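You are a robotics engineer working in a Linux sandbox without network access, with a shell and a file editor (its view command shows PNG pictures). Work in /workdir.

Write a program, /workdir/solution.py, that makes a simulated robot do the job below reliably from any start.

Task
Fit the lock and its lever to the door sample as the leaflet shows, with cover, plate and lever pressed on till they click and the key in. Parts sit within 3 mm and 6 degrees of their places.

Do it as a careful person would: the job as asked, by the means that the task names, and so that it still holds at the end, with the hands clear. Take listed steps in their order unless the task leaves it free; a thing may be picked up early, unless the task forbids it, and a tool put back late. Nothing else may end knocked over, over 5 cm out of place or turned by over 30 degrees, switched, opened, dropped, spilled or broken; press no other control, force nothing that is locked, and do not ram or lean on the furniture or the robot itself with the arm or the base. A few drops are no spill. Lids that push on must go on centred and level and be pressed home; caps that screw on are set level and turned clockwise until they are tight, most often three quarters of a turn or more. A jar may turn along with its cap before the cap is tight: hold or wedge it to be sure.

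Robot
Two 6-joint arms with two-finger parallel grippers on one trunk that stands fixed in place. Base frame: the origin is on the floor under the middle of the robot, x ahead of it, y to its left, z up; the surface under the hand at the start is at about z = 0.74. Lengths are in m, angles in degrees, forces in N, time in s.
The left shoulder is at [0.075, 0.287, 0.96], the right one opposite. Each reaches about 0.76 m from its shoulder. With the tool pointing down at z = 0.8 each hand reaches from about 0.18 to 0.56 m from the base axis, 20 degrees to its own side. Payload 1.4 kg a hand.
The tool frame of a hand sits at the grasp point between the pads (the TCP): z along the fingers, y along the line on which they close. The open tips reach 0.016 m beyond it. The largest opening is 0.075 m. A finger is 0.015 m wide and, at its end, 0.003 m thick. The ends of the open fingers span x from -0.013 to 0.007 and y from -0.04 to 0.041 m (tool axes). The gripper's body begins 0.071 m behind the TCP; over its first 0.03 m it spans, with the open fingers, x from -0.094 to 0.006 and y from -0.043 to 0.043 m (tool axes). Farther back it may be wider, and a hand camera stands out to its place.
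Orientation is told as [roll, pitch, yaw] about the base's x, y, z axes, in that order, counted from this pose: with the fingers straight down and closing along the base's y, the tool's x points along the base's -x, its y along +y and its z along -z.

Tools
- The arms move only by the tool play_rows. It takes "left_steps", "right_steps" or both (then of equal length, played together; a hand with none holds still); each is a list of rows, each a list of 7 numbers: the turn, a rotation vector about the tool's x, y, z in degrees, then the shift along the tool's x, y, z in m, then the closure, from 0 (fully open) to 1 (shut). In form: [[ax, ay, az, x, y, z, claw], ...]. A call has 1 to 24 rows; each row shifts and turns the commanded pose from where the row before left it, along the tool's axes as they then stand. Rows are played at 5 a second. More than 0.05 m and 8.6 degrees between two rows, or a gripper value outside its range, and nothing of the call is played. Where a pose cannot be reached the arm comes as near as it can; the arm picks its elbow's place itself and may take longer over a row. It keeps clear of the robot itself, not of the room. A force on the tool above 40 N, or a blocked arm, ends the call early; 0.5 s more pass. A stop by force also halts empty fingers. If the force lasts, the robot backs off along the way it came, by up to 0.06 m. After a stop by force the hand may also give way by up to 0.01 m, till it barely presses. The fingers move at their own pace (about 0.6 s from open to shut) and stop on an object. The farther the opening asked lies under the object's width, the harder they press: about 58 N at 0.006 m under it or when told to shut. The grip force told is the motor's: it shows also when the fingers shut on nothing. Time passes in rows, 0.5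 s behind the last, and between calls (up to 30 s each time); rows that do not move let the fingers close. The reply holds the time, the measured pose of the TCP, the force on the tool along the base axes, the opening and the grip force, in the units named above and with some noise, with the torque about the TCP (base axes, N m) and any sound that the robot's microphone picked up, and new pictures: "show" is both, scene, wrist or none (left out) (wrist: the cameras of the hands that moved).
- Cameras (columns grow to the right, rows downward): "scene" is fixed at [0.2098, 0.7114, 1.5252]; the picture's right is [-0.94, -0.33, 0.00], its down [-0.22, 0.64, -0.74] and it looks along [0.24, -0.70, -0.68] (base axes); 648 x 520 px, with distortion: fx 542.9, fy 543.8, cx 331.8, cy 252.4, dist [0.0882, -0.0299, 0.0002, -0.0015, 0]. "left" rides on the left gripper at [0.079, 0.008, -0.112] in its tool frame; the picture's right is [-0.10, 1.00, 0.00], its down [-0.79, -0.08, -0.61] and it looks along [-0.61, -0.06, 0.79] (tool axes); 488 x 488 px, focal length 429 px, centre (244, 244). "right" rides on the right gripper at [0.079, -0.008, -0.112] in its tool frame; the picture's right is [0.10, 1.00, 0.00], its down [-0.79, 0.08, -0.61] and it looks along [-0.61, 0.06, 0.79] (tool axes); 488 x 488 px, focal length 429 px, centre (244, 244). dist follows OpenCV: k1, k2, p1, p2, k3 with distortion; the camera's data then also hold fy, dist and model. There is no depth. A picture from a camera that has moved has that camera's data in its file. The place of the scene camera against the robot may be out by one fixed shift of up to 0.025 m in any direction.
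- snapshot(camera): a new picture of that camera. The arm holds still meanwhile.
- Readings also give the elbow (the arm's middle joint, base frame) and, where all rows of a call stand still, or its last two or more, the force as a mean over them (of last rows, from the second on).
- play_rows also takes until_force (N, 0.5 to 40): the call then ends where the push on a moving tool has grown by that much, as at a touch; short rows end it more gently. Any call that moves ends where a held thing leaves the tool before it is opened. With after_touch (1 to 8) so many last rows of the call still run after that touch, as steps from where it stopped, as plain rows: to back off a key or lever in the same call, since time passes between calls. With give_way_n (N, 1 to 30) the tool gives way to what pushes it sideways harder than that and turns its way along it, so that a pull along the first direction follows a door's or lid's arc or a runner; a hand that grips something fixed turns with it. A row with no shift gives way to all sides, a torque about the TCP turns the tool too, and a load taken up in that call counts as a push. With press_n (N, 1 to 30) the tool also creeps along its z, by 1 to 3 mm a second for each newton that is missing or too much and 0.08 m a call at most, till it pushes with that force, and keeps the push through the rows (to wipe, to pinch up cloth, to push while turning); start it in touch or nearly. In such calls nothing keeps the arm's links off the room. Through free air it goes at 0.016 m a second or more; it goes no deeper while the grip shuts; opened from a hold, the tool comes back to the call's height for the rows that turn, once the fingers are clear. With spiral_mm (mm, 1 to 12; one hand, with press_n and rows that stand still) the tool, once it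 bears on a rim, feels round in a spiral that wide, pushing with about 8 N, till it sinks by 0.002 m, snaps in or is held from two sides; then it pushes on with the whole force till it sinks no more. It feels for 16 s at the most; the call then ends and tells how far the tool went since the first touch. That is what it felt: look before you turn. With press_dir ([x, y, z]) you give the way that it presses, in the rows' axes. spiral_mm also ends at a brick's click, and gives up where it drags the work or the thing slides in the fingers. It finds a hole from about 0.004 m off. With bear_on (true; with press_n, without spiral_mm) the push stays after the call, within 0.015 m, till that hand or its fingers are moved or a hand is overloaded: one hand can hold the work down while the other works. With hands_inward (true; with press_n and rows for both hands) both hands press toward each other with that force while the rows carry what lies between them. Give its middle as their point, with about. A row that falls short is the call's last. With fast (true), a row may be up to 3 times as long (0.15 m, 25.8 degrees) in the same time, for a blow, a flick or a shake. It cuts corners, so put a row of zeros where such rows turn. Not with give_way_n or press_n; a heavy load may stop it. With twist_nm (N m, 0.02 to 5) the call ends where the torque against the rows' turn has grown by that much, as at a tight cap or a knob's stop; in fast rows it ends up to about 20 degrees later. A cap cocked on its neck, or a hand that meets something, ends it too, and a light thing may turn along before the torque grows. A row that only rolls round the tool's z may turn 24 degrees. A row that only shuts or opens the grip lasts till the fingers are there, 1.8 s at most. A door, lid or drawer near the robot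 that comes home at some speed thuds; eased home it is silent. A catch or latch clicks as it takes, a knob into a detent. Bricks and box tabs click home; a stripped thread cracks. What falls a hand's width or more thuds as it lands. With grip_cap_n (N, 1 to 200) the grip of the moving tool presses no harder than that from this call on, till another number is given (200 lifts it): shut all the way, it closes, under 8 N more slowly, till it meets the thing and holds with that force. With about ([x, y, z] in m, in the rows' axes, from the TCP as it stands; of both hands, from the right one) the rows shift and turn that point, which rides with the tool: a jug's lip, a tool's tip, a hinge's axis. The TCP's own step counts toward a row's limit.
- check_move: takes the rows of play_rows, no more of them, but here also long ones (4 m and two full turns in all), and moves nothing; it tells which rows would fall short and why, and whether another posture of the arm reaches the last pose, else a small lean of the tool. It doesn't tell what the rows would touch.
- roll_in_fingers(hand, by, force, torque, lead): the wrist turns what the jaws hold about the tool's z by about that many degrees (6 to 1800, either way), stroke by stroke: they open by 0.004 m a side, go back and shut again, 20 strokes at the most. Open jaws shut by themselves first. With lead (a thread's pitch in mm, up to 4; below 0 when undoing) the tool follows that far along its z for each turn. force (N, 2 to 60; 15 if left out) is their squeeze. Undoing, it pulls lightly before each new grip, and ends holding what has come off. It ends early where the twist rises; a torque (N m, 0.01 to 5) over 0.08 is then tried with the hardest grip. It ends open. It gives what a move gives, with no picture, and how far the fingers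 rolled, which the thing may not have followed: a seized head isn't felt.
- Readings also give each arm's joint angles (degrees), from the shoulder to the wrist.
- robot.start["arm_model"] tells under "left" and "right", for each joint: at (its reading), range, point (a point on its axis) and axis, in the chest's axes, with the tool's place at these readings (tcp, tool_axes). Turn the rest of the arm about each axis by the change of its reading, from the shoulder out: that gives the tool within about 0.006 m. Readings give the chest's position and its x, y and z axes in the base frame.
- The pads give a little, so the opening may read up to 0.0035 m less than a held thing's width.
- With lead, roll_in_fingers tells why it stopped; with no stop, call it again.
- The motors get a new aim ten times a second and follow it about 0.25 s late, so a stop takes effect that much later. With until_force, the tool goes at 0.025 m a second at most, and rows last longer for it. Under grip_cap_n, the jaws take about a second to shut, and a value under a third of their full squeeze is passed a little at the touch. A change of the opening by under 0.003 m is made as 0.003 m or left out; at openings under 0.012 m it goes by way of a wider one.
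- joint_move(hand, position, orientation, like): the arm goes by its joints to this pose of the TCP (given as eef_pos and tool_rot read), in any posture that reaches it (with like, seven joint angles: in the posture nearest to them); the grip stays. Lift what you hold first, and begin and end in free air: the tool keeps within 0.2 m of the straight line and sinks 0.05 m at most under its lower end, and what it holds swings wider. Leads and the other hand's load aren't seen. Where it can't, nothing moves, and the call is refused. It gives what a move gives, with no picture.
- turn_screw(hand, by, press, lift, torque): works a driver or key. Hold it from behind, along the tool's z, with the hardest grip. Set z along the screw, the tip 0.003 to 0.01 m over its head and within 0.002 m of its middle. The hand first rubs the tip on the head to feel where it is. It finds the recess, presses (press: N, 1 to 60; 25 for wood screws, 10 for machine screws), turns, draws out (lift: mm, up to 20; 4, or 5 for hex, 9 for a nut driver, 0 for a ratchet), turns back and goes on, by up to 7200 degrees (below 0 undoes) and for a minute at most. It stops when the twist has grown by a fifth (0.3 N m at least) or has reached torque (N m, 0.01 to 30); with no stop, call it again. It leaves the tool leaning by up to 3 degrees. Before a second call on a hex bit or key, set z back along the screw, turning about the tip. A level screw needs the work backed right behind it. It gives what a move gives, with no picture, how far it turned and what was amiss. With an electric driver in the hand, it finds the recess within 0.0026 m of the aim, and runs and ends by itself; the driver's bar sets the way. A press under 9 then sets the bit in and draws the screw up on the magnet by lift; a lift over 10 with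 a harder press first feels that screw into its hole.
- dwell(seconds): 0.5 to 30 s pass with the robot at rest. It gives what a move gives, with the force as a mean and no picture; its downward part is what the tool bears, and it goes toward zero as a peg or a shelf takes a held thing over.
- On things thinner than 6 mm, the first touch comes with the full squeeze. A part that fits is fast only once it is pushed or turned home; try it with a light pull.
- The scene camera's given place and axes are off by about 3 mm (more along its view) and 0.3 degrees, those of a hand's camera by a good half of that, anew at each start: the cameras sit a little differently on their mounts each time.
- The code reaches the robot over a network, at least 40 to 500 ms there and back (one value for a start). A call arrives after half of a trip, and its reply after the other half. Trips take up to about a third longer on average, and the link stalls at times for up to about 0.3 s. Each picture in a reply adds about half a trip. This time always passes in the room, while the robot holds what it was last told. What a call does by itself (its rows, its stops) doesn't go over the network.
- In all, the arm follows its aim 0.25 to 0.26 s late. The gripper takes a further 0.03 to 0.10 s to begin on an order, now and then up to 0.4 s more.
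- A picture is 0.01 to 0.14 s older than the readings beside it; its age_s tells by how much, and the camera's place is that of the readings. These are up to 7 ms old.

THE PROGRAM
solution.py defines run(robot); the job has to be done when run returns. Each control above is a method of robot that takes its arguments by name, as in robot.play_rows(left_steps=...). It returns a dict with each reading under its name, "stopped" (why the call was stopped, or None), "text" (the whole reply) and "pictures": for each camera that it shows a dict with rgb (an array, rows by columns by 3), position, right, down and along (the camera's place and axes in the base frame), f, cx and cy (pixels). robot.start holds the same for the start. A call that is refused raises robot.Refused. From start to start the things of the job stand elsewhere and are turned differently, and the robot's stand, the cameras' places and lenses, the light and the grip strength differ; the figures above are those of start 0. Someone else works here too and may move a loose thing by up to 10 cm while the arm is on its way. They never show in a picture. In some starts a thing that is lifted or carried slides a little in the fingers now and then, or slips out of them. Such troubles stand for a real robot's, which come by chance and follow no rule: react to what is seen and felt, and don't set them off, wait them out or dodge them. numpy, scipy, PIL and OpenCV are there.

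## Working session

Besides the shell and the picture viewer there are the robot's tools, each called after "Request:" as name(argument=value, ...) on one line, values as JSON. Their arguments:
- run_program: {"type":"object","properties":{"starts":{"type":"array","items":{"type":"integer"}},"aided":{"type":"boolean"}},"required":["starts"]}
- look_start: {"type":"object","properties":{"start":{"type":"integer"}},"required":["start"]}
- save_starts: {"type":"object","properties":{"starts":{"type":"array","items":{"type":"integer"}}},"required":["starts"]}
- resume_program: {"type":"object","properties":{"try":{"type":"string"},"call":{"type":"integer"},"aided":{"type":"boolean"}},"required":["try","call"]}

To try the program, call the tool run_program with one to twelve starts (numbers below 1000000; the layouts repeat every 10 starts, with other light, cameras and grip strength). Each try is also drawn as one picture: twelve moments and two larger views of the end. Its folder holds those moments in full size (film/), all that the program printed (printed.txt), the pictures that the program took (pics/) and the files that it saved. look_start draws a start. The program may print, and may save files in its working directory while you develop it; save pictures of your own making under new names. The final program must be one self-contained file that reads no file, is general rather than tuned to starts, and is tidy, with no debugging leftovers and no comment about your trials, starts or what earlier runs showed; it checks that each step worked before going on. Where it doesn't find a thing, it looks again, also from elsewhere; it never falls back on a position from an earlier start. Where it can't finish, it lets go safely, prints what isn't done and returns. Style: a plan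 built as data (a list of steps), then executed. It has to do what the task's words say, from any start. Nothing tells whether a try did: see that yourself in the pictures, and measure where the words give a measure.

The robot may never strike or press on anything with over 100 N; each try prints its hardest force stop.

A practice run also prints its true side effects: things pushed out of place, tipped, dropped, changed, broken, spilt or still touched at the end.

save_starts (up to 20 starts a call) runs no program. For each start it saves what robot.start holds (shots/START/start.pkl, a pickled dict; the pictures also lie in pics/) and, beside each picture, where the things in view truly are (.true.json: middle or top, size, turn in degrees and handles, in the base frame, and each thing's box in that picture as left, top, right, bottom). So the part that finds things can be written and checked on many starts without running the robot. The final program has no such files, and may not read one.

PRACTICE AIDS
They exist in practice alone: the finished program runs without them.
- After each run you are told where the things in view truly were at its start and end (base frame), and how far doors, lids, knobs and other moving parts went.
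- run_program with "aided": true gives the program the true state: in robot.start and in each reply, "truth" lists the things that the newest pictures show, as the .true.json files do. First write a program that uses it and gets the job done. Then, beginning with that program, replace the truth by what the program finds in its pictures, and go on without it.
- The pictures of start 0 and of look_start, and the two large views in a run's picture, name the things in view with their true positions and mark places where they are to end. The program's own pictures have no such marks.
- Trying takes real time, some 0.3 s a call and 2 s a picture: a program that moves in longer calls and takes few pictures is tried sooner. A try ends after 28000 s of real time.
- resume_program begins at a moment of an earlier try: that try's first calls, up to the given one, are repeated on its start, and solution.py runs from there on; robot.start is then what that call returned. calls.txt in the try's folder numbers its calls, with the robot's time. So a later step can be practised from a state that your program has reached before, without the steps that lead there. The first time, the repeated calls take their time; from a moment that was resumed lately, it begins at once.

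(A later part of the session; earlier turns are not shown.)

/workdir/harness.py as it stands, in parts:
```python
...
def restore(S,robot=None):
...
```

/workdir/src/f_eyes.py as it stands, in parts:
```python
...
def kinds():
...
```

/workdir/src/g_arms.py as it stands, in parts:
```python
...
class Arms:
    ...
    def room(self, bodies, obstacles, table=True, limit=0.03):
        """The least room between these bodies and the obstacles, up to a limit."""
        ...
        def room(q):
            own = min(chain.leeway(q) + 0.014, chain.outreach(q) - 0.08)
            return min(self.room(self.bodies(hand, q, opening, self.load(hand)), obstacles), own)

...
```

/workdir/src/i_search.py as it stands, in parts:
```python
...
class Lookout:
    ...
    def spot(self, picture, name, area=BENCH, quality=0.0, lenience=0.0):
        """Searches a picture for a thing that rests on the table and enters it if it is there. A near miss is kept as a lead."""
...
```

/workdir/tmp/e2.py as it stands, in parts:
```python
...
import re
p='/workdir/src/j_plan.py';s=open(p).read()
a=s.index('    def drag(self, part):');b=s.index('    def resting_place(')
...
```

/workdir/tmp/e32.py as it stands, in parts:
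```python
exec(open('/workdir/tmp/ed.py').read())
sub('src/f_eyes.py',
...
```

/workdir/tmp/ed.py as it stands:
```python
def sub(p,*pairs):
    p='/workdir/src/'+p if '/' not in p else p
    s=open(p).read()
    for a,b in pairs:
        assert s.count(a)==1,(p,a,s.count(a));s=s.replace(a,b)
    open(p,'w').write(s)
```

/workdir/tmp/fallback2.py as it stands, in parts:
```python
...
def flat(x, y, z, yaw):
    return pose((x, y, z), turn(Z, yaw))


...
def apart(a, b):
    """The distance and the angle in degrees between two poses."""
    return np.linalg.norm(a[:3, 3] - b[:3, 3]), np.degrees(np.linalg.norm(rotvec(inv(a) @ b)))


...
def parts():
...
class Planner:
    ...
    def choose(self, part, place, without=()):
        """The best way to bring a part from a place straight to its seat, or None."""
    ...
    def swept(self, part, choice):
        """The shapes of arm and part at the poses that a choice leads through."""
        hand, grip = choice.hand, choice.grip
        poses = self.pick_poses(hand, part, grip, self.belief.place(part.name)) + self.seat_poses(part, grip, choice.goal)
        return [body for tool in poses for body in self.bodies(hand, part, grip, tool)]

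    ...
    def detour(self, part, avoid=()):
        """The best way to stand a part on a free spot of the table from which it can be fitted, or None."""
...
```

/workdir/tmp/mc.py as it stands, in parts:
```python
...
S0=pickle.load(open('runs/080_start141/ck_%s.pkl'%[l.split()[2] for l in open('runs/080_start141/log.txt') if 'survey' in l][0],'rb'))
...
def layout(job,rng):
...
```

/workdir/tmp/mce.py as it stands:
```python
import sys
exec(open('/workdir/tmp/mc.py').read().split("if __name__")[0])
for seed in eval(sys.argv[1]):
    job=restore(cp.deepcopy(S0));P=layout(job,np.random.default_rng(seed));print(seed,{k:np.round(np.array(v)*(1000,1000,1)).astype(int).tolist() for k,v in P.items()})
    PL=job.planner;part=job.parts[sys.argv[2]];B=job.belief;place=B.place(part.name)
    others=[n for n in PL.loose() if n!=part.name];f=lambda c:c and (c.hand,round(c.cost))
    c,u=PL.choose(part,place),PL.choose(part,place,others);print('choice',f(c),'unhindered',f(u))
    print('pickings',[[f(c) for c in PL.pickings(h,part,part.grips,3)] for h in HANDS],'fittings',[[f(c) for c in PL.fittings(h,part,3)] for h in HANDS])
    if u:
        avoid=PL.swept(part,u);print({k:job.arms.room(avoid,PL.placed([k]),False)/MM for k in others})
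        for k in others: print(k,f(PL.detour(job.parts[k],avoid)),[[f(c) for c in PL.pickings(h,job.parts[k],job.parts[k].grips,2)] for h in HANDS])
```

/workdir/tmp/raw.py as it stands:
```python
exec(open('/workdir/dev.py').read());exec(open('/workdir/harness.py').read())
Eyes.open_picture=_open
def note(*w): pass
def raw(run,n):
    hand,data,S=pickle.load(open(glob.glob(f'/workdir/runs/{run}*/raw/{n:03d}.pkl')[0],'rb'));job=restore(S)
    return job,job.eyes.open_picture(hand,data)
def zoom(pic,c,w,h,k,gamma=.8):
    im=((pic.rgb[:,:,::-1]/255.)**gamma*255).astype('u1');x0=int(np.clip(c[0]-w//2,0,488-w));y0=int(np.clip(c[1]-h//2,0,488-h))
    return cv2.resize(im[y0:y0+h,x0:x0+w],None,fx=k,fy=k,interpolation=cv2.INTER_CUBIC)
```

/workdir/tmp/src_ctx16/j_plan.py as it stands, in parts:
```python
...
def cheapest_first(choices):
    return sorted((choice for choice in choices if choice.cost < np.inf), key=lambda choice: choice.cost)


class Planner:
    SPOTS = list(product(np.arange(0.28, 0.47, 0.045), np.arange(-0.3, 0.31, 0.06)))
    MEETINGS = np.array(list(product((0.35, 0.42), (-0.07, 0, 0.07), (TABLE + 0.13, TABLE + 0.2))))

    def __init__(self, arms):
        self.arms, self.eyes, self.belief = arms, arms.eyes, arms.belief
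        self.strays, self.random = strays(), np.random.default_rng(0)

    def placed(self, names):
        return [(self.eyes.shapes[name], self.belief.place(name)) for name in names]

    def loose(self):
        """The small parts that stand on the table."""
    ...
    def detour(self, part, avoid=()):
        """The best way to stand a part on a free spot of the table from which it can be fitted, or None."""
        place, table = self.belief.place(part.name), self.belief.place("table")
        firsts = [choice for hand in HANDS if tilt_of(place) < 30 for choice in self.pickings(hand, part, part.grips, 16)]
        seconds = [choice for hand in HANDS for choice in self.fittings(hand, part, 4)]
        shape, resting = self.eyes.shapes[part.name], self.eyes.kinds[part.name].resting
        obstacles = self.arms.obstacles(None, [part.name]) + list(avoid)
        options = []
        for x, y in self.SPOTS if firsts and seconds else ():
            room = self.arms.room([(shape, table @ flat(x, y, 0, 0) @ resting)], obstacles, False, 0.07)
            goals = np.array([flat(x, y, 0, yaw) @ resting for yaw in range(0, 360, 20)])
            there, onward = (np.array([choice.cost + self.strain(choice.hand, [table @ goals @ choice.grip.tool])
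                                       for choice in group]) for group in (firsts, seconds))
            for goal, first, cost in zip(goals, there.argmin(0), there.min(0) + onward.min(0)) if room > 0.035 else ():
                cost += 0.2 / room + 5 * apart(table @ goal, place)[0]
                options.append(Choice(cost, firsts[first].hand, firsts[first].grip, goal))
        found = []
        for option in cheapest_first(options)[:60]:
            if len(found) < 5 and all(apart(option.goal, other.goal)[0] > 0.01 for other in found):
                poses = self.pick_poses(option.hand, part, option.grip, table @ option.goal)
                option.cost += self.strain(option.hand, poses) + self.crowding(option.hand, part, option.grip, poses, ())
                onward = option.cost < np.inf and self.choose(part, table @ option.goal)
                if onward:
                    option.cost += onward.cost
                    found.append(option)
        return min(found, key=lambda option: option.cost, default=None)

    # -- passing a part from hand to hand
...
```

```bash
cd /workdir; cat src/g_arms.py
```

```text
# ---------------------------------------------------------------- moving

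class Setback(Exception):
    """A step did not go as it should."""


class Missing(Setback):
    """A thing is not where it was believed to be."""


class Moved(Setback):
    """A thing was found away from where it was believed to be."""


class Hopeless(Setback):
    """Beginning the step again would not help."""


def downward(azimuth, lean):
    """Tool axes with level closing: straight down, leaned forward by some degrees, turned to an azimuth."""
    return turn(Z, azimuth) @ turn(Y, -lean) @ np.diag([-1.0, 1, -1])


def eased(count):
    """Shares of a way for rows that start and stop gently."""
    t = np.arange(1, count + 1) / count
    return t - 0.6 * np.sin(2 * np.pi * t) / (2 * np.pi)


class Arms:
    """Moves the hands to true poses along ways that are clear of all that is known.

    The joints are springs with friction. So an arm's aim leads its joints by what its load and
    the wanted push bend them, by a learnt bias and by the play that friction leaves.
    """

    OPEN = 0.075
    HOME = (0.19, 20, 0.28, 3)
    PLAY = np.array([0.35, 0.65, 0.55, 0.6, 0.6, 0.45])
    TRAIL = np.array([0.2, 0.3, 0.12, 0.2, 0.28, 0.2])
    MOST_BIAS = 3.0
    SWINGS = ((0, 0), (3, 3), (6, 6), (9, 9), (12, 12), (18, 6), (6, 18), (20, 20), (30, 30))
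    LIFTS = ((0.03, 0.03), (0, 0.08), (0.08, 0), (0.08, 0.08), (0, 0.16), (0.16, 0), (0.16, 0.16))

    def __init__(self, robot, eyes):
        self.robot, self.eyes, self.belief = robot, eyes, eyes.belief
        self.chains, self.random = self.belief.chains, np.random.default_rng(0)
        self.claw = {hand: 0.0 for hand in HANDS}
        self.held = {hand: None for hand in HANDS}
        self.width = {hand: 0.0 for hand in HANDS}
        self.clicks, self.hindrances = 0, 0
        self.weight = {hand: (0.0, 0 * Z) for hand in HANDS}
        self.bias = {hand: np.zeros(6) for hand in HANDS}
        self.idle_bias, self.trail = dict(self.bias), dict(self.bias)
        self.push = {hand: 0 * Z for hand in HANDS}
        self.point = dict(self.push)
        self.aim = {hand: self.belief.q[hand].copy() for hand in HANDS}
        self.absorb(robot.start)

    def absorb(self, reply):
        for hand in HANDS:
            self.belief.moved(hand, read_pose(reply, hand), self.trail[hand])
            self.belief.give[hand] = self.aim[hand] - self.belief.q[hand] - self.bias[hand]
            self.eyes.opening[hand] = reply[hand + "_gripper_width"]
        return reply

    def listen(self, reply):
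        """Counts the parts that have clicked home and have not popped out again."""
        heard = " ".join(line for line in reply["text"].splitlines() if line.startswith("heard"))
        self.clicks += heard.count("snap") + heard.count("click") - heard.count("pop")

    def send(self, hand, rows):
        """Plays rows and makes sure that what was held is still there. Tells whether the arm went unhindered."""
        reply = self.absorb(self.robot.play_rows(**{hand + "_steps": rows}))
        self.listen(reply)
        q, cut_short = self.belief.q[hand], reply["stopped"] or "out of reach" in reply["text"]
        if cut_short:
            self.aim[hand] = q if reply["stopped"] else self.steady(hand, q)
            self.push[hand], self.idle_bias[hand] = 0 * Z, None
            self.absorb(reply)
        for holder, name in self.held.items():
            if name and ("left the tool" in (reply["stopped"] or "") or self.eyes.opening[holder] < 0.4 * self.width[holder]):
                self.release(holder, "table")
                raise Setback("the %s slipped out of the fingers" % name)
        self.hindrances = self.hindrances + 1 if cut_short or "leant on" in reply["text"] else 0
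        if self.hindrances > 3:
            self.hindrances = 0
            raise Setback("the %s arm is hindered again and again" % hand)
        return not self.hindrances

    def release(self, hand, parent):
        """Takes note that the hand no longer bears what it held."""
        self.belief.hang(self.held[hand], parent)
        self.held[hand], self.width[hand] = None, 0.0
        self.weight[hand] = 0.0, 0 * Z
        if self.idle_bias[hand] is not None:
            self.bias[hand] = self.idle_bias[hand]

    def picture(self, hand):
        reply = self.robot.snapshot(camera=hand)
        self.listen(reply)
        return self.eyes.open_picture(hand, reply["pictures"][hand])

    def as_read(self, hand, q):
        """What the joints will read in free air when they truly stand so."""
        weight, middle = self.weight[hand]
        q = q - self.belief.offsets(hand, q)
        return q + FLEX * self.bending(hand, q, weight * Z, middle) if weight else q

    def margin(self, hand, tool):
        chain = self.chains[hand]
        return chain.margin(chain.joints(tool) - np.degrees(self.belief.errors[hand][:6]))

    def within_reach(self, hand, tool, most=10):
        """The pose leaned about its TCP as little as it takes to keep off the joints' limits."""
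        across = np.cross(Z, unit((tool[:3, 3] - self.chains[hand].base) * (1, 1, 0)))
        leaned = [pose(tool[:3, 3], turn(across, lean) @ tool[:3, :3]) for lean in sorted(range(-most, most + 1), key=abs)]
        return next((option for option in leaned if self.margin(hand, option) > 4), tool)

    def bending(self, hand, q, force, point, torque=0 * Z):
        """The degrees by which the joints give when the tool bears with a force at one of its points."""
        tool, points, lines = self.chains[hand].links(q + np.degrees(self.belief.errors[hand][:6]))
        return np.degrees((np.cross(lines, carry(tool, point) - points) @ force + lines @ torque) / STIFFNESS)

    def steady(self, hand, q):
        """The aim that holds the arm at these joints in free air."""
        weight, middle = self.weight[hand]
        return q + self.bias[hand] + self.bending(hand, q, weight * Z, middle)

    def weigh(self, hand, middle):
        """Learns the weight of what the hand carries from how far the arm sags."""
        q = self.belief.q[hand]
        per_newton = self.bending(hand, q, Z, middle) / self.PLAY
        if self.idle_bias[hand] is not None:
            sag = (self.aim[hand] - q - self.idle_bias[hand]) / self.PLAY
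            self.weight[hand] = per_newton @ sag / (per_newton @ per_newton), middle
            self.bias[hand] = self.idle_bias[hand]
        return self.weight[hand][0]

    def lag(self, hand):
        return self.aim[hand] - self.steady(hand, self.belief.q[hand])

    def rows(self, hand, before, aim):
        """The rows that lead from one aim to another, each with the aim that it ends at."""
        step = six_of(inv(self.chains[hand].tool(before)) @ self.chains[hand].tool(aim))
        if np.linalg.norm(step[:3]) < 0.04 and np.linalg.norm(step[3:]) < np.radians(7):
            return [([*np.degrees(step[3:]).tolist(), *step[:3].tolist(), self.claw[hand]], aim)]
        return self.rows(hand, before, (before + aim) / 2) + self.rows(hand, (before + aim) / 2, aim)

    def play(self, hand, aims, free=True):
        """Plays rows through these aims. In free air, what friction can't explain goes into the bias."""
        limits = self.chains[hand].limits
        aims = [self.aim[hand], *np.clip(aims, limits[:, 0] + 1, limits[:, 1] - 1)]
        rows, reached = zip(*[row for before, aim in zip(aims, aims[1:]) for row in self.rows(hand, before, aim)])
        for first in range(0, len(rows), 24):
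            self.aim[hand] = reached[first:first + 24][-1]
            if not self.send(hand, list(rows[first:first + 24])):
                return False
        if free:
            lag = self.lag(hand) - self.trail[hand]
            bias = self.bias[hand] + lag - 0.45 * np.clip(lag, -self.PLAY, self.PLAY)
            self.bias[hand] = np.clip(bias, -self.MOST_BIAS, self.MOST_BIAS)
            self.aim[hand] = self.aim[hand] + self.bias[hand] - bias
        return True

    def follow(self, hand, path, force=0 * Z, point=0 * Z, free=True):
        """Leads the joints along a path of readings, while a point of the tool comes to bear with a force."""
        aims, before = [], self.belief.q[hand]
        lag, bearing = self.trail[hand], point if force.any() else self.point[hand]
        for q, push in zip(path, np.linspace(self.push[hand], force, len(path) + 1)[1:]):
            lag = np.clip(lag + 1.5 * (q - before), -self.TRAIL, self.TRAIL)
            aims.append(self.steady(hand, q) + lag + (1 + FLEX) * self.bending(hand, q, push, bearing))
            before = q
        self.trail[hand], self.push[hand], self.point[hand] = lag, force, point
        return self.play(hand, aims, free and not force.any())

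    def shove(self, hand, force):
        """Adds a force to the push for a moment."""
        harder = self.aim[hand] + (1 + FLEX) * self.bending(hand, self.belief.q[hand], force, self.point[hand])
        return self.play(hand, [harder, harder, self.aim[hand]], free=False)

    def span(self, hand):
        """The opening that the fingers have, or are about to have."""
        return self.width[hand] or self.OPEN * (1 - self.claw[hand])

    def fingers(self, hand, opening):
        self.claw[hand] = float(np.clip(1 - opening / self.OPEN, 0, 1))
        self.play(hand, [self.aim[hand]] * 3, free=False)
        return self.eyes.opening[hand]

    def insist(self, hand, poses):
        """Makes sure that these poses are within reach and that the last one keeps the arm off platform and table."""
        chain, now = self.chains[hand], self.belief.joints(hand)
        path = chain.joints(np.array(poses))
        margins = [chain.margin(self.as_read(hand, q)) for q in (now, *path)]
        rooms = [self.room(self.bodies(hand, q, self.span(hand), None, False), [(platform_shape(), np.eye(4))], limit=0)
                 for q in (now, path[-1])]
        if min(margins) < min(margins[0], 0) - 1.5 or rooms[1] < min(rooms[0] - 0.0003, -0.006):
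            note("INSIST", min(margins), rooms)
            raise Setback("the %s hand cannot reach where it is needed" % hand)

    def trace(self, hand, poses, **options):
        """Goes through these poses, a row for each."""
        self.insist(hand, poses)
        return self.follow(hand, [self.as_read(hand, self.chains[hand].joints(tool)) for tool in poses], **options)

    def glide(self, hand, tool, pace=0.012, rows=2, **options):
        """Goes in a straight line, by about `pace` a row."""
        start = self.belief.place(hand)
        distance, angle = apart(start, tool)
        spin = rotvec(inv(start) @ tool)
        shares = eased(rows + int(max(distance / pace, angle / 3.5)))
        poses = [shifted(start @ pose(axes=rot(t * spin)), t * (tool - start)[:3, 3]) for t in shares]
        return self.trace(hand, poses, **options)

    def reach(self, hand, tool, pace=0.012):
        """Glides through free air till the tool is about there."""
        for _ in range(4):
            distance, angle = apart(self.belief.place(hand), tool)
            if distance < 0.006 and angle < 2:
                return
            self.glide(hand, tool, pace)

    # -- room

    def bodies(self, hand, q, opening, load, tips=True):
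        """The shapes of hand, forearm, wrist and a load given as (shape, pose in the tool), where these joints put them."""
        tool, points, lines = self.chains[hand].links(q)
        links = (forearm_shape(), points[3], unit(points[2] - points[3])), (wrist_shape(), points[4], lines[4])
        arm = [(shape, pose(point, np.c_[np.cross(lines[3], axis), lines[3], axis])) for shape, point, axis in links]
        return [(hand_shape(opening, tips), tool), *arm] + ([(load[0], tool @ load[1])] if load else [])

    def load(self, hand):
        name = self.held[hand]
        return name and (self.eyes.shapes[name], self.belief.local[name])

    def obstacles(self, hand, without=()):
        names = [name for name in self.eyes.shapes if name not in (*without, *self.held.values())]
        return [(self.eyes.shapes[name], self.belief.place(name)) for name in names]

    def other_arm(self, hand):
        other = partner(hand)
        return self.bodies(other, self.belief.joints(other), self.eyes.opening[other], self.load(other))

    def room(self, bodies, obstacles, table=True, limit=0.03):
        """The least room between these bodies and the obstacles, up to a limit."""
        least = limit
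        for shape, place in bodies:
            if table:
                least = min(least, carry(inv(self.belief.place("table")) @ place, shape.cloud)[:, 2].min())
            least = min([least] + [gap(shape, place, *obstacle, limit) for obstacle in obstacles])
        return least

    def admits(self, hand, tool, room=0.01, also=()):
        """Whether the open hand reaches a pose and has this much room there."""
        bodies = self.bodies(hand, self.chains[hand].joints(tool), self.OPEN, self.load(hand))
        return self.margin(hand, tool) > 3 and self.room(bodies, [*self.obstacles(hand), *also], limit=room) >= room

    def up(self):
        return self.belief.place("table")[:3, 2]

    def raised(self, hand, q, degrees):
        """Joints that swing the arm up from the shoulder and keep the tool's pitch as far as they can."""
        return q + (0, -degrees, 0, min(degrees, max(self.chains[hand].limits[3, 1] - 6 - q[3], 0)), 0, 0)

    def lifted(self, hand, q, height):
        """Joints that lift the wrist straight up, or swing it up where it would get out of reach."""
        chain = self.chains[hand]
        above = np.clip(chain.joints(shifted(chain.tool(q), height * Z)), chain.limits[:, 0] + 6, chain.limits[:, 1] - 6)
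        return above if chain.margin(above) > 3 else self.raised(hand, q, 130 * height)

    def route(self, hand, goal):
        """Joint waypoints to a goal. The way is lifted as much as it takes to be clear, and bent if that is not enough."""
        chain, start = self.chains[hand], self.belief.joints(hand)
        obstacles = self.obstacles(hand) + self.other_arm(hand)
        opening = max(self.eyes.opening[hand], self.span(hand))

        def room(q):
            own = min(chain.leeway(q) + 0.014, chain.outreach(q) - 0.08)
            return min(self.room(self.bodies(hand, q, opening, self.load(hand)), obstacles), own)

        def better(best, *stations):
            way, spare = [start, *stations, goal], np.inf
            for a, b in zip(way, way[1:]):
                for q in np.linspace(a, b, 2 + int(np.abs((b - a) * (1, 1, 0.7, 0.5, 0.4, 0.4)).max() / 3))[1:]:
                    needed = min([0.022] + [near + 0.0015 * np.abs(q - end).max() for end, near in ends])
                    spare = min(spare, room(q) - needed)
                    if spare <= best[0]:
                        return best
            return spare, way
        ends = [(q, min(room(q), 0.025) - 0.003) for q in (start, goal)]
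        best = (-np.inf, None)
        for lift, first, last in [(self.raised, *pair) for pair in self.SWINGS] + [(self.lifted, *pair) for pair in self.LIFTS]:
            if best[0] < 0:
                best = better(best, lift(hand, start, first), lift(hand, goal, last))
        for _ in range(250):
            jolts = self.random.normal(size=(2, 6)) * self.random.choice([0, 3, 10], (2, 1))
            stations = best[1][1:3] + jolts * (0.7, 1, 1, 1, 0.7, 0.7)
            if best[0] < -0.005 and chain.margin(stations).min() > 3:
                best = better(best, *stations)
        if best[0] < -0.014:
            raise Setback("no clear way for the %s hand" % hand)
        return best[1]

    def travel(self, hand, tool):
        """Goes through free air by the joints. If it is hindered, it backs off upward and sets out once more."""
        chain = self.chains[hand]
        self.insist(hand, [tool])
        for _ in range(2):
            way = [self.as_read(hand, q) for q in self.route(hand, chain.joints(tool))]
            fine = np.vstack([np.linspace(a, b, 40) for a, b in zip(way, way[1:])])
            poses = [chain.tool(q) for q in fine]
            costs = np.cumsum([0] + [max(np.divide(apart(a, b), (0.028, 4.8))) + 1e-9 for a, b in zip(poses, poses[1:])])
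            marks = eased(2 + int(costs[-1])) * costs[-1]
            path = list(np.array([np.interp(marks, costs, column) for column in fine.T]).T)
            if self.follow(hand, path + path[-1:]) or apart(self.belief.place(hand), tool)[0] < 0.015:
                return self.reach(hand, tool)
            self.rise(hand, 0.04)
        raise Setback("the %s arm was hindered on its way" % hand)

    def rise(self, hand, height):
        self.reach(hand, self.within_reach(hand, shifted(self.belief.place(hand), height * Z), 20), 0.006)

    def draw_back(self, hand, length):
        self.reach(hand, self.within_reach(hand, self.belief.place(hand) @ pose(-length * Z)), 0.008)

    def polar(self, hand, radius, azimuth, height, lean):
        """A tool pose by its distance from the arm's base and its azimuth, counted outward."""
        azimuth *= 1 if hand == "left" else -1
        place = self.chains[hand].base * (1, 1, 0) + turn(Z, azimuth) @ (radius, 0, TABLE + height)
        return pose(place, downward(azimuth, lean))

    def parked(self, hand):
        return apart(self.belief.place(hand), self.polar(hand, *self.HOME))[0] < 0.03

    def park(self, hand):
        if not self.parked(hand):
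            self.travel(hand, self.polar(hand, *self.HOME))
```

```bash
cd /workdir; OMP_NUM_THREADS=1 timeout 500 python tmp/mce.py "(60,)" lock; OMP_NUM_THREADS=1 timeout 500 python tmp/mce.py "(60,)" cylinder
```

```text
60 {'door': [573, -77, 0], 'lock': [466, 234, 29], 'holder': [386, -324, 24], 'cylinder': [416, -68, 311], 'cover': [451, 66, 0], 'plate': [344, 221, 71]}
choice None unhindered ('left', 18)
pickings [[('left', 11), ('left', 13), ('left', 14)], [('right', 12), ('right', 13), ('right', 14)]] fittings [[], []]
{'cylinder': np.float64(-6.547244722269588), 'plate': np.float64(-1.3866711532675295), 'cover': np.float64(22.120395386143862)}
cylinder None [[('left', 10), ('left', 10)], [('right', 5), ('right', 5)]]
plate ('left', 37) [[('left', 6), ('left', 6)], [('right', 9), ('right', 9)]]
cover ('left', 39) [[('left', 6), ('left', 6)], [('right', 8), ('right', 8)]]
60 {'door': [573, -77, 0], 'lock': [466, 234, 29], 'holder': [386, -324, 24], 'cylinder': [416, -68, 311], 'cover': [451, 66, 0], 'plate': [344, 221, 71]}
choice ('right', 16) unhindered ('right', 16)
pickings [[('left', 10), ('left', 10), ('left', 11)], [('right', 5), ('right', 5), ('right', 6)]] fittings [[], [('right', 11), ('right', 11), ('right', 12)]]
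{'plate': 30.0, 'cover': 30.0}
plate ('left', 34) [[('left', 6), ('left', 6)], [('right', 9), ('right', 9)]]
cover ('left', 36) [[('left', 6), ('left', 6)], [('right', 8), ('right', 8)]]
```

```bash
cd /workdir; cat > tmp/e1.py <<'EOF'
exec(open('tmp/ed.py').read())
sub('src/j_plan.py',
('''        """The best way to stand a part on a free spot of the table from which it can be fitted, or None."""
        place, table = self.belief.place(part.name), self.belief.place("table")
''','''        """The best way to stand a part on a free spot of the table from which it can be fitted, or None.

        If it is to make way for the shapes to avoid, any free spot will do at need.
        """
        place, table, worst = self.belief.place(part.name), self.belief.place("table"), 80 if avoid else np.inf
'''),
('''self.SPOTS if firsts and seconds else ():''','''self.SPOTS if firsts else ():'''),
('''there.min(0) + onward.min(0)) if room''','''there.min(0) + onward.min(0, initial=worst)) if room'''),
('''                if onward:
                    option.cost += onward.cost
                    found.append(option)
        return min(found, key=lambda option: option.cost, default=None)
''','''                option.cost += onward.cost if onward else worst
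                found = cheapest_first(found + [option])
        return found[0] if found else None
'''))
EOF
python tmp/e1.py; awk 'length>130' src/j_plan.py; OMP_NUM_THREADS=1 timeout 500 python tmp/mc.py "(60,)"
```

```text
            for goal, first, cost in zip(goals, there.argmin(0), there.min(0) + onward.min(0, initial=worst)) if room > 0.035 else ():
60 FAIL lock: the lock could not be fitted from where it lay 37s/0.1  loc:l8 TROUBLE the lock could not be fitted from where it lay loc:l6 TROUBLE the lock could not be fitted from where it lay loc:l6 TROUBLE the lock could not be fitted from where it lay loc:l6 TROUBLE {'door': [573, -77, 0], 'lock': [466, 234, 29], 'holder': [386, -324, 24], 'cylinder': [416, -68, 311], 'cover': [451, 66, 0], 'plate': [344, 221, 71]}
```

```bash
cd /workdir; cat > tmp/mcf.py <<'EOF'
import sys
exec(open('/workdir/tmp/mc.py').read().split("if __name__")[0])
job=restore(cp.deepcopy(S0));P=layout(job,np.random.default_rng(60))
PL=job.planner;part=job.parts['lock'];B=job.belief;place=B.place('lock')
u=PL.choose(part,place,['cylinder','plate','cover']);avoid=PL.swept(part,u)
part=job.parts['cylinder'];self=PL;table=B.place('table')
shape, resting = self.eyes.shapes[part.name], self.eyes.kinds[part.name].resting
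obstacles = self.arms.obstacles(None, [part.name]) + list(avoid)
for x in np.arange(0.28, 0.47, 0.045):
    print(np.round([self.arms.room([(shape, table @ flat(x, y, 0, 0) @ resting)], obstacles, False, 0.07)/MM for y in np.arange(-0.3, 0.31, 0.06)]))
print(PL.detour(part,avoid))
EOF
OMP_NUM_THREADS=1 python tmp/mcf.py
```

```text
[  9.  -3.   7.  -8.  -6.   1.   6. -20.  -5. -12.   7.]
[-14. -14. -13. -17.   3.  -4.  10. -30. -18.  -6.  10.]
[-14. -14.  -6. -22.  -5. -12.  11. -18. -18.  -6.   0.]
[-14. -14.  -9. -17.  -7.  -0.   1.  -3.  -7.  -7.  -8.]
[-5. 13. -6. -7. -7.  3. -7. -4. -7. -7. -6.]
None
```

```bash
cd /workdir; cat > tmp/e1.py <<'EOF'
exec(open('tmp/ed.py').read())
sub('src/j_plan.py',
('''np.arange(0.28, 0.47, 0.045), np.arange(-0.3, 0.31, 0.06)))
''','''np.arange(0.28, 0.47, 0.045), np.arange(-0.3, 0.31, 0.06)))
    OUTSKIRTS = [spot for spot in product((0.28, 0.37, 0.46, 0.52, 0.58), np.arange(-0.48, 0.49, 0.06))
                 if spot[0] > 0.5 or abs(spot[1]) > 0.33]
'''),
('''for x, y in self.SPOTS if firsts else ():''','''for x, y in self.SPOTS + self.OUTSKIRTS if firsts else ():'''),
('''            for goal, first, cost in zip(goals, there.argmin(0), there.min(0) + onward.min(0, initial=worst)) if room > 0.035 else ():
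                cost += 0.2 / room + 5 * apart(table @ goal, place)[0]
''','''            costs = there.min(0) + onward.min(0, initial=worst)
            for goal, first, cost in zip(goals, there.argmin(0), costs) if room > 0.02 else ():
                cost += 0.2 / room + 1000 * max(0.035 - room, 0) + 5 * apart(table @ goal, place)[0]
'''))
EOF
python tmp/e1.py; awk 'length>130' src/j_plan.py; OMP_NUM_THREADS=1 timeout 500 python tmp/mc.py "(60,)"; cat src/e_belief.py | sed -n 1,60p | grep -n -i "table\|platform"; grep -n "platform_shape" -A8 src/c_models.py | head -30
```

```text
60 ok 14s/0.8  cyl:r42 loc:l21 cyl:r17 spi:r14 ros:r13 cov:r13 pla:r15 lev:r14 key:r12 
6:TABLE = 0.74
224:def platform_shape():
225-    """The robot's own platform and post in the base frame, with the margin that the robot keeps."""
226-    s = Shape()
227-    s.solid([(x, y, z) for y in (-480, 480) for x, z in ((60, 843), (166, 843), (166, 878), (152, 893), (60, 893))])
228-    s.block((-80, -50, 900), (20, 50, 1400))
229-    return s
```

View /workdir/start0/pics/000_scene.png

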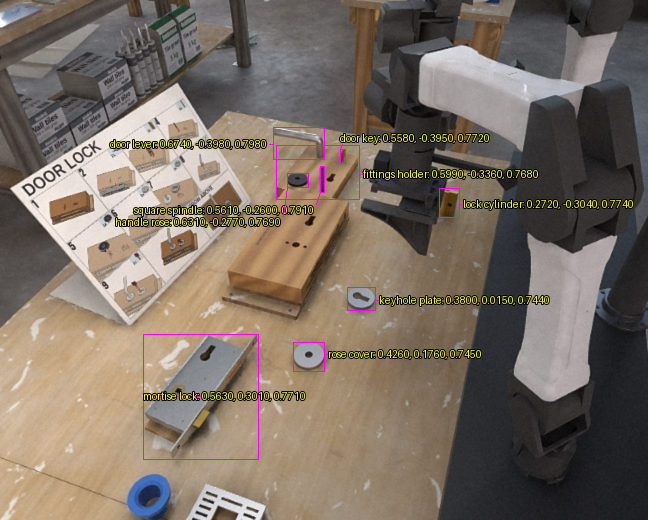

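```bash
cd /workdir; (OMP_NUM_THREADS=1 timeout 560 python tmp/mc.py "range(74,110)" > tmp/mcA.txt 2>&1 &); OMP_NUM_THREADS=1 timeout 560 python tmp/mc.py "range(110,146)" > tmp/mcB.txt 2>&1; sleep 5; cat tmp/mcA.txt tmp/mcB.txt | wc -l; grep -E "FAIL|CRASH|TROUBLE|LIMIT|worst" tmp/mcA.txt tmp/mcB.txt | cut -c1-420
```

```text
65
tmp/mcB.txt:119 FAIL lock: the lock could not be fitted from where it lay 29s/0.3  loc:l7 TROUBLE the lock could not be fitted from where it lay loc:l7 TROUBLE the lock could not be fitted from where it lay loc:l7 TROUBLE the lock could not be fitted from where it lay loc:l7 TROUBLE {'door': [575, -65, 0], 'lock': [490, 269, 7], 'holder': [362, -298, 27], 'cylinder': [477, -192, 213], 'cover': [389, 224, 0], 'plate':
tmp/mcB.txt:120 FAIL lock: the lock could not be fitted from where it lay 35s/0.9  loc:l7 TROUBLE the lock could not be fitted from where it lay loc:l6 TROUBLE the lock could not be fitted from where it lay loc:l6 TROUBLE the lock could not be fitted from where it lay loc:l6 TROUBLE {'door': [530, -57, 0], 'lock': [455, 216, -19], 'holder': [557, -420, 21], 'cylinder': [368, 1, 168], 'cover': [315, -98, 0], 'plate': 
tmp/mcB.txt:128 FAIL lock: the lock could not be fitted from where it lay 38s/0.1  loc:l8 TROUBLE the lock could not be fitted from where it lay loc:l6 TROUBLE the lock could not be fitted from where it lay loc:l6 TROUBLE the lock could not be fitted from where it lay loc:l6 TROUBLE {'door': [525, -28, 0], 'lock': [533, 232, -29], 'holder': [401, -408, 22], 'cylinder': [290, 9, 277], 'cover': [372, 35, 0], 'plate': [
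tmp/mcB.txt:137 ok 15s/0.8 worst -12 ('cylinder', 'park') loc:l24 cyl:r42 cyl:r17 spi:r13 ros:r13 cov:l16 pla:r16 lev:r14 key:r13 
```

```bash
cd /workdir; OMP_NUM_THREADS=1 timeout 500 python tmp/mce.py "(119,120,128)" lock; grep -E "^137" tmp/mcB.txt
```

```text
119 {'door': [575, -65, 0], 'lock': [490, 269, 7], 'holder': [362, -298, 27], 'cylinder': [477, -192, 213], 'cover': [389, 224, 0], 'plate': [324, 7, 178]}
choice None unhindered None
pickings [[], []] fittings [[], []]
120 {'door': [530, -57, 0], 'lock': [455, 216, -19], 'holder': [557, -420, 21], 'cylinder': [368, 1, 168], 'cover': [315, -98, 0], 'plate': [403, -111, 120]}
choice None unhindered None
pickings [[('left', 33), ('left', 36), ('left', 37)], []] fittings [[], []]
128 {'door': [525, -28, 0], 'lock': [533, 232, -29], 'holder': [401, -408, 22], 'cylinder': [290, 9, 277], 'cover': [372, 35, 0], 'plate': [376, -110, 96]}
choice None unhindered None
pickings [[('left', 17), ('left', 17), ('left', 22)], []] fittings [[], []]
137 ok 15s/0.8 worst -12 ('cylinder', 'park') loc:l24 cyl:r42 cyl:r17 spi:r13 ros:r13 cov:l16 pla:r16 lev:r14 key:r13 
```

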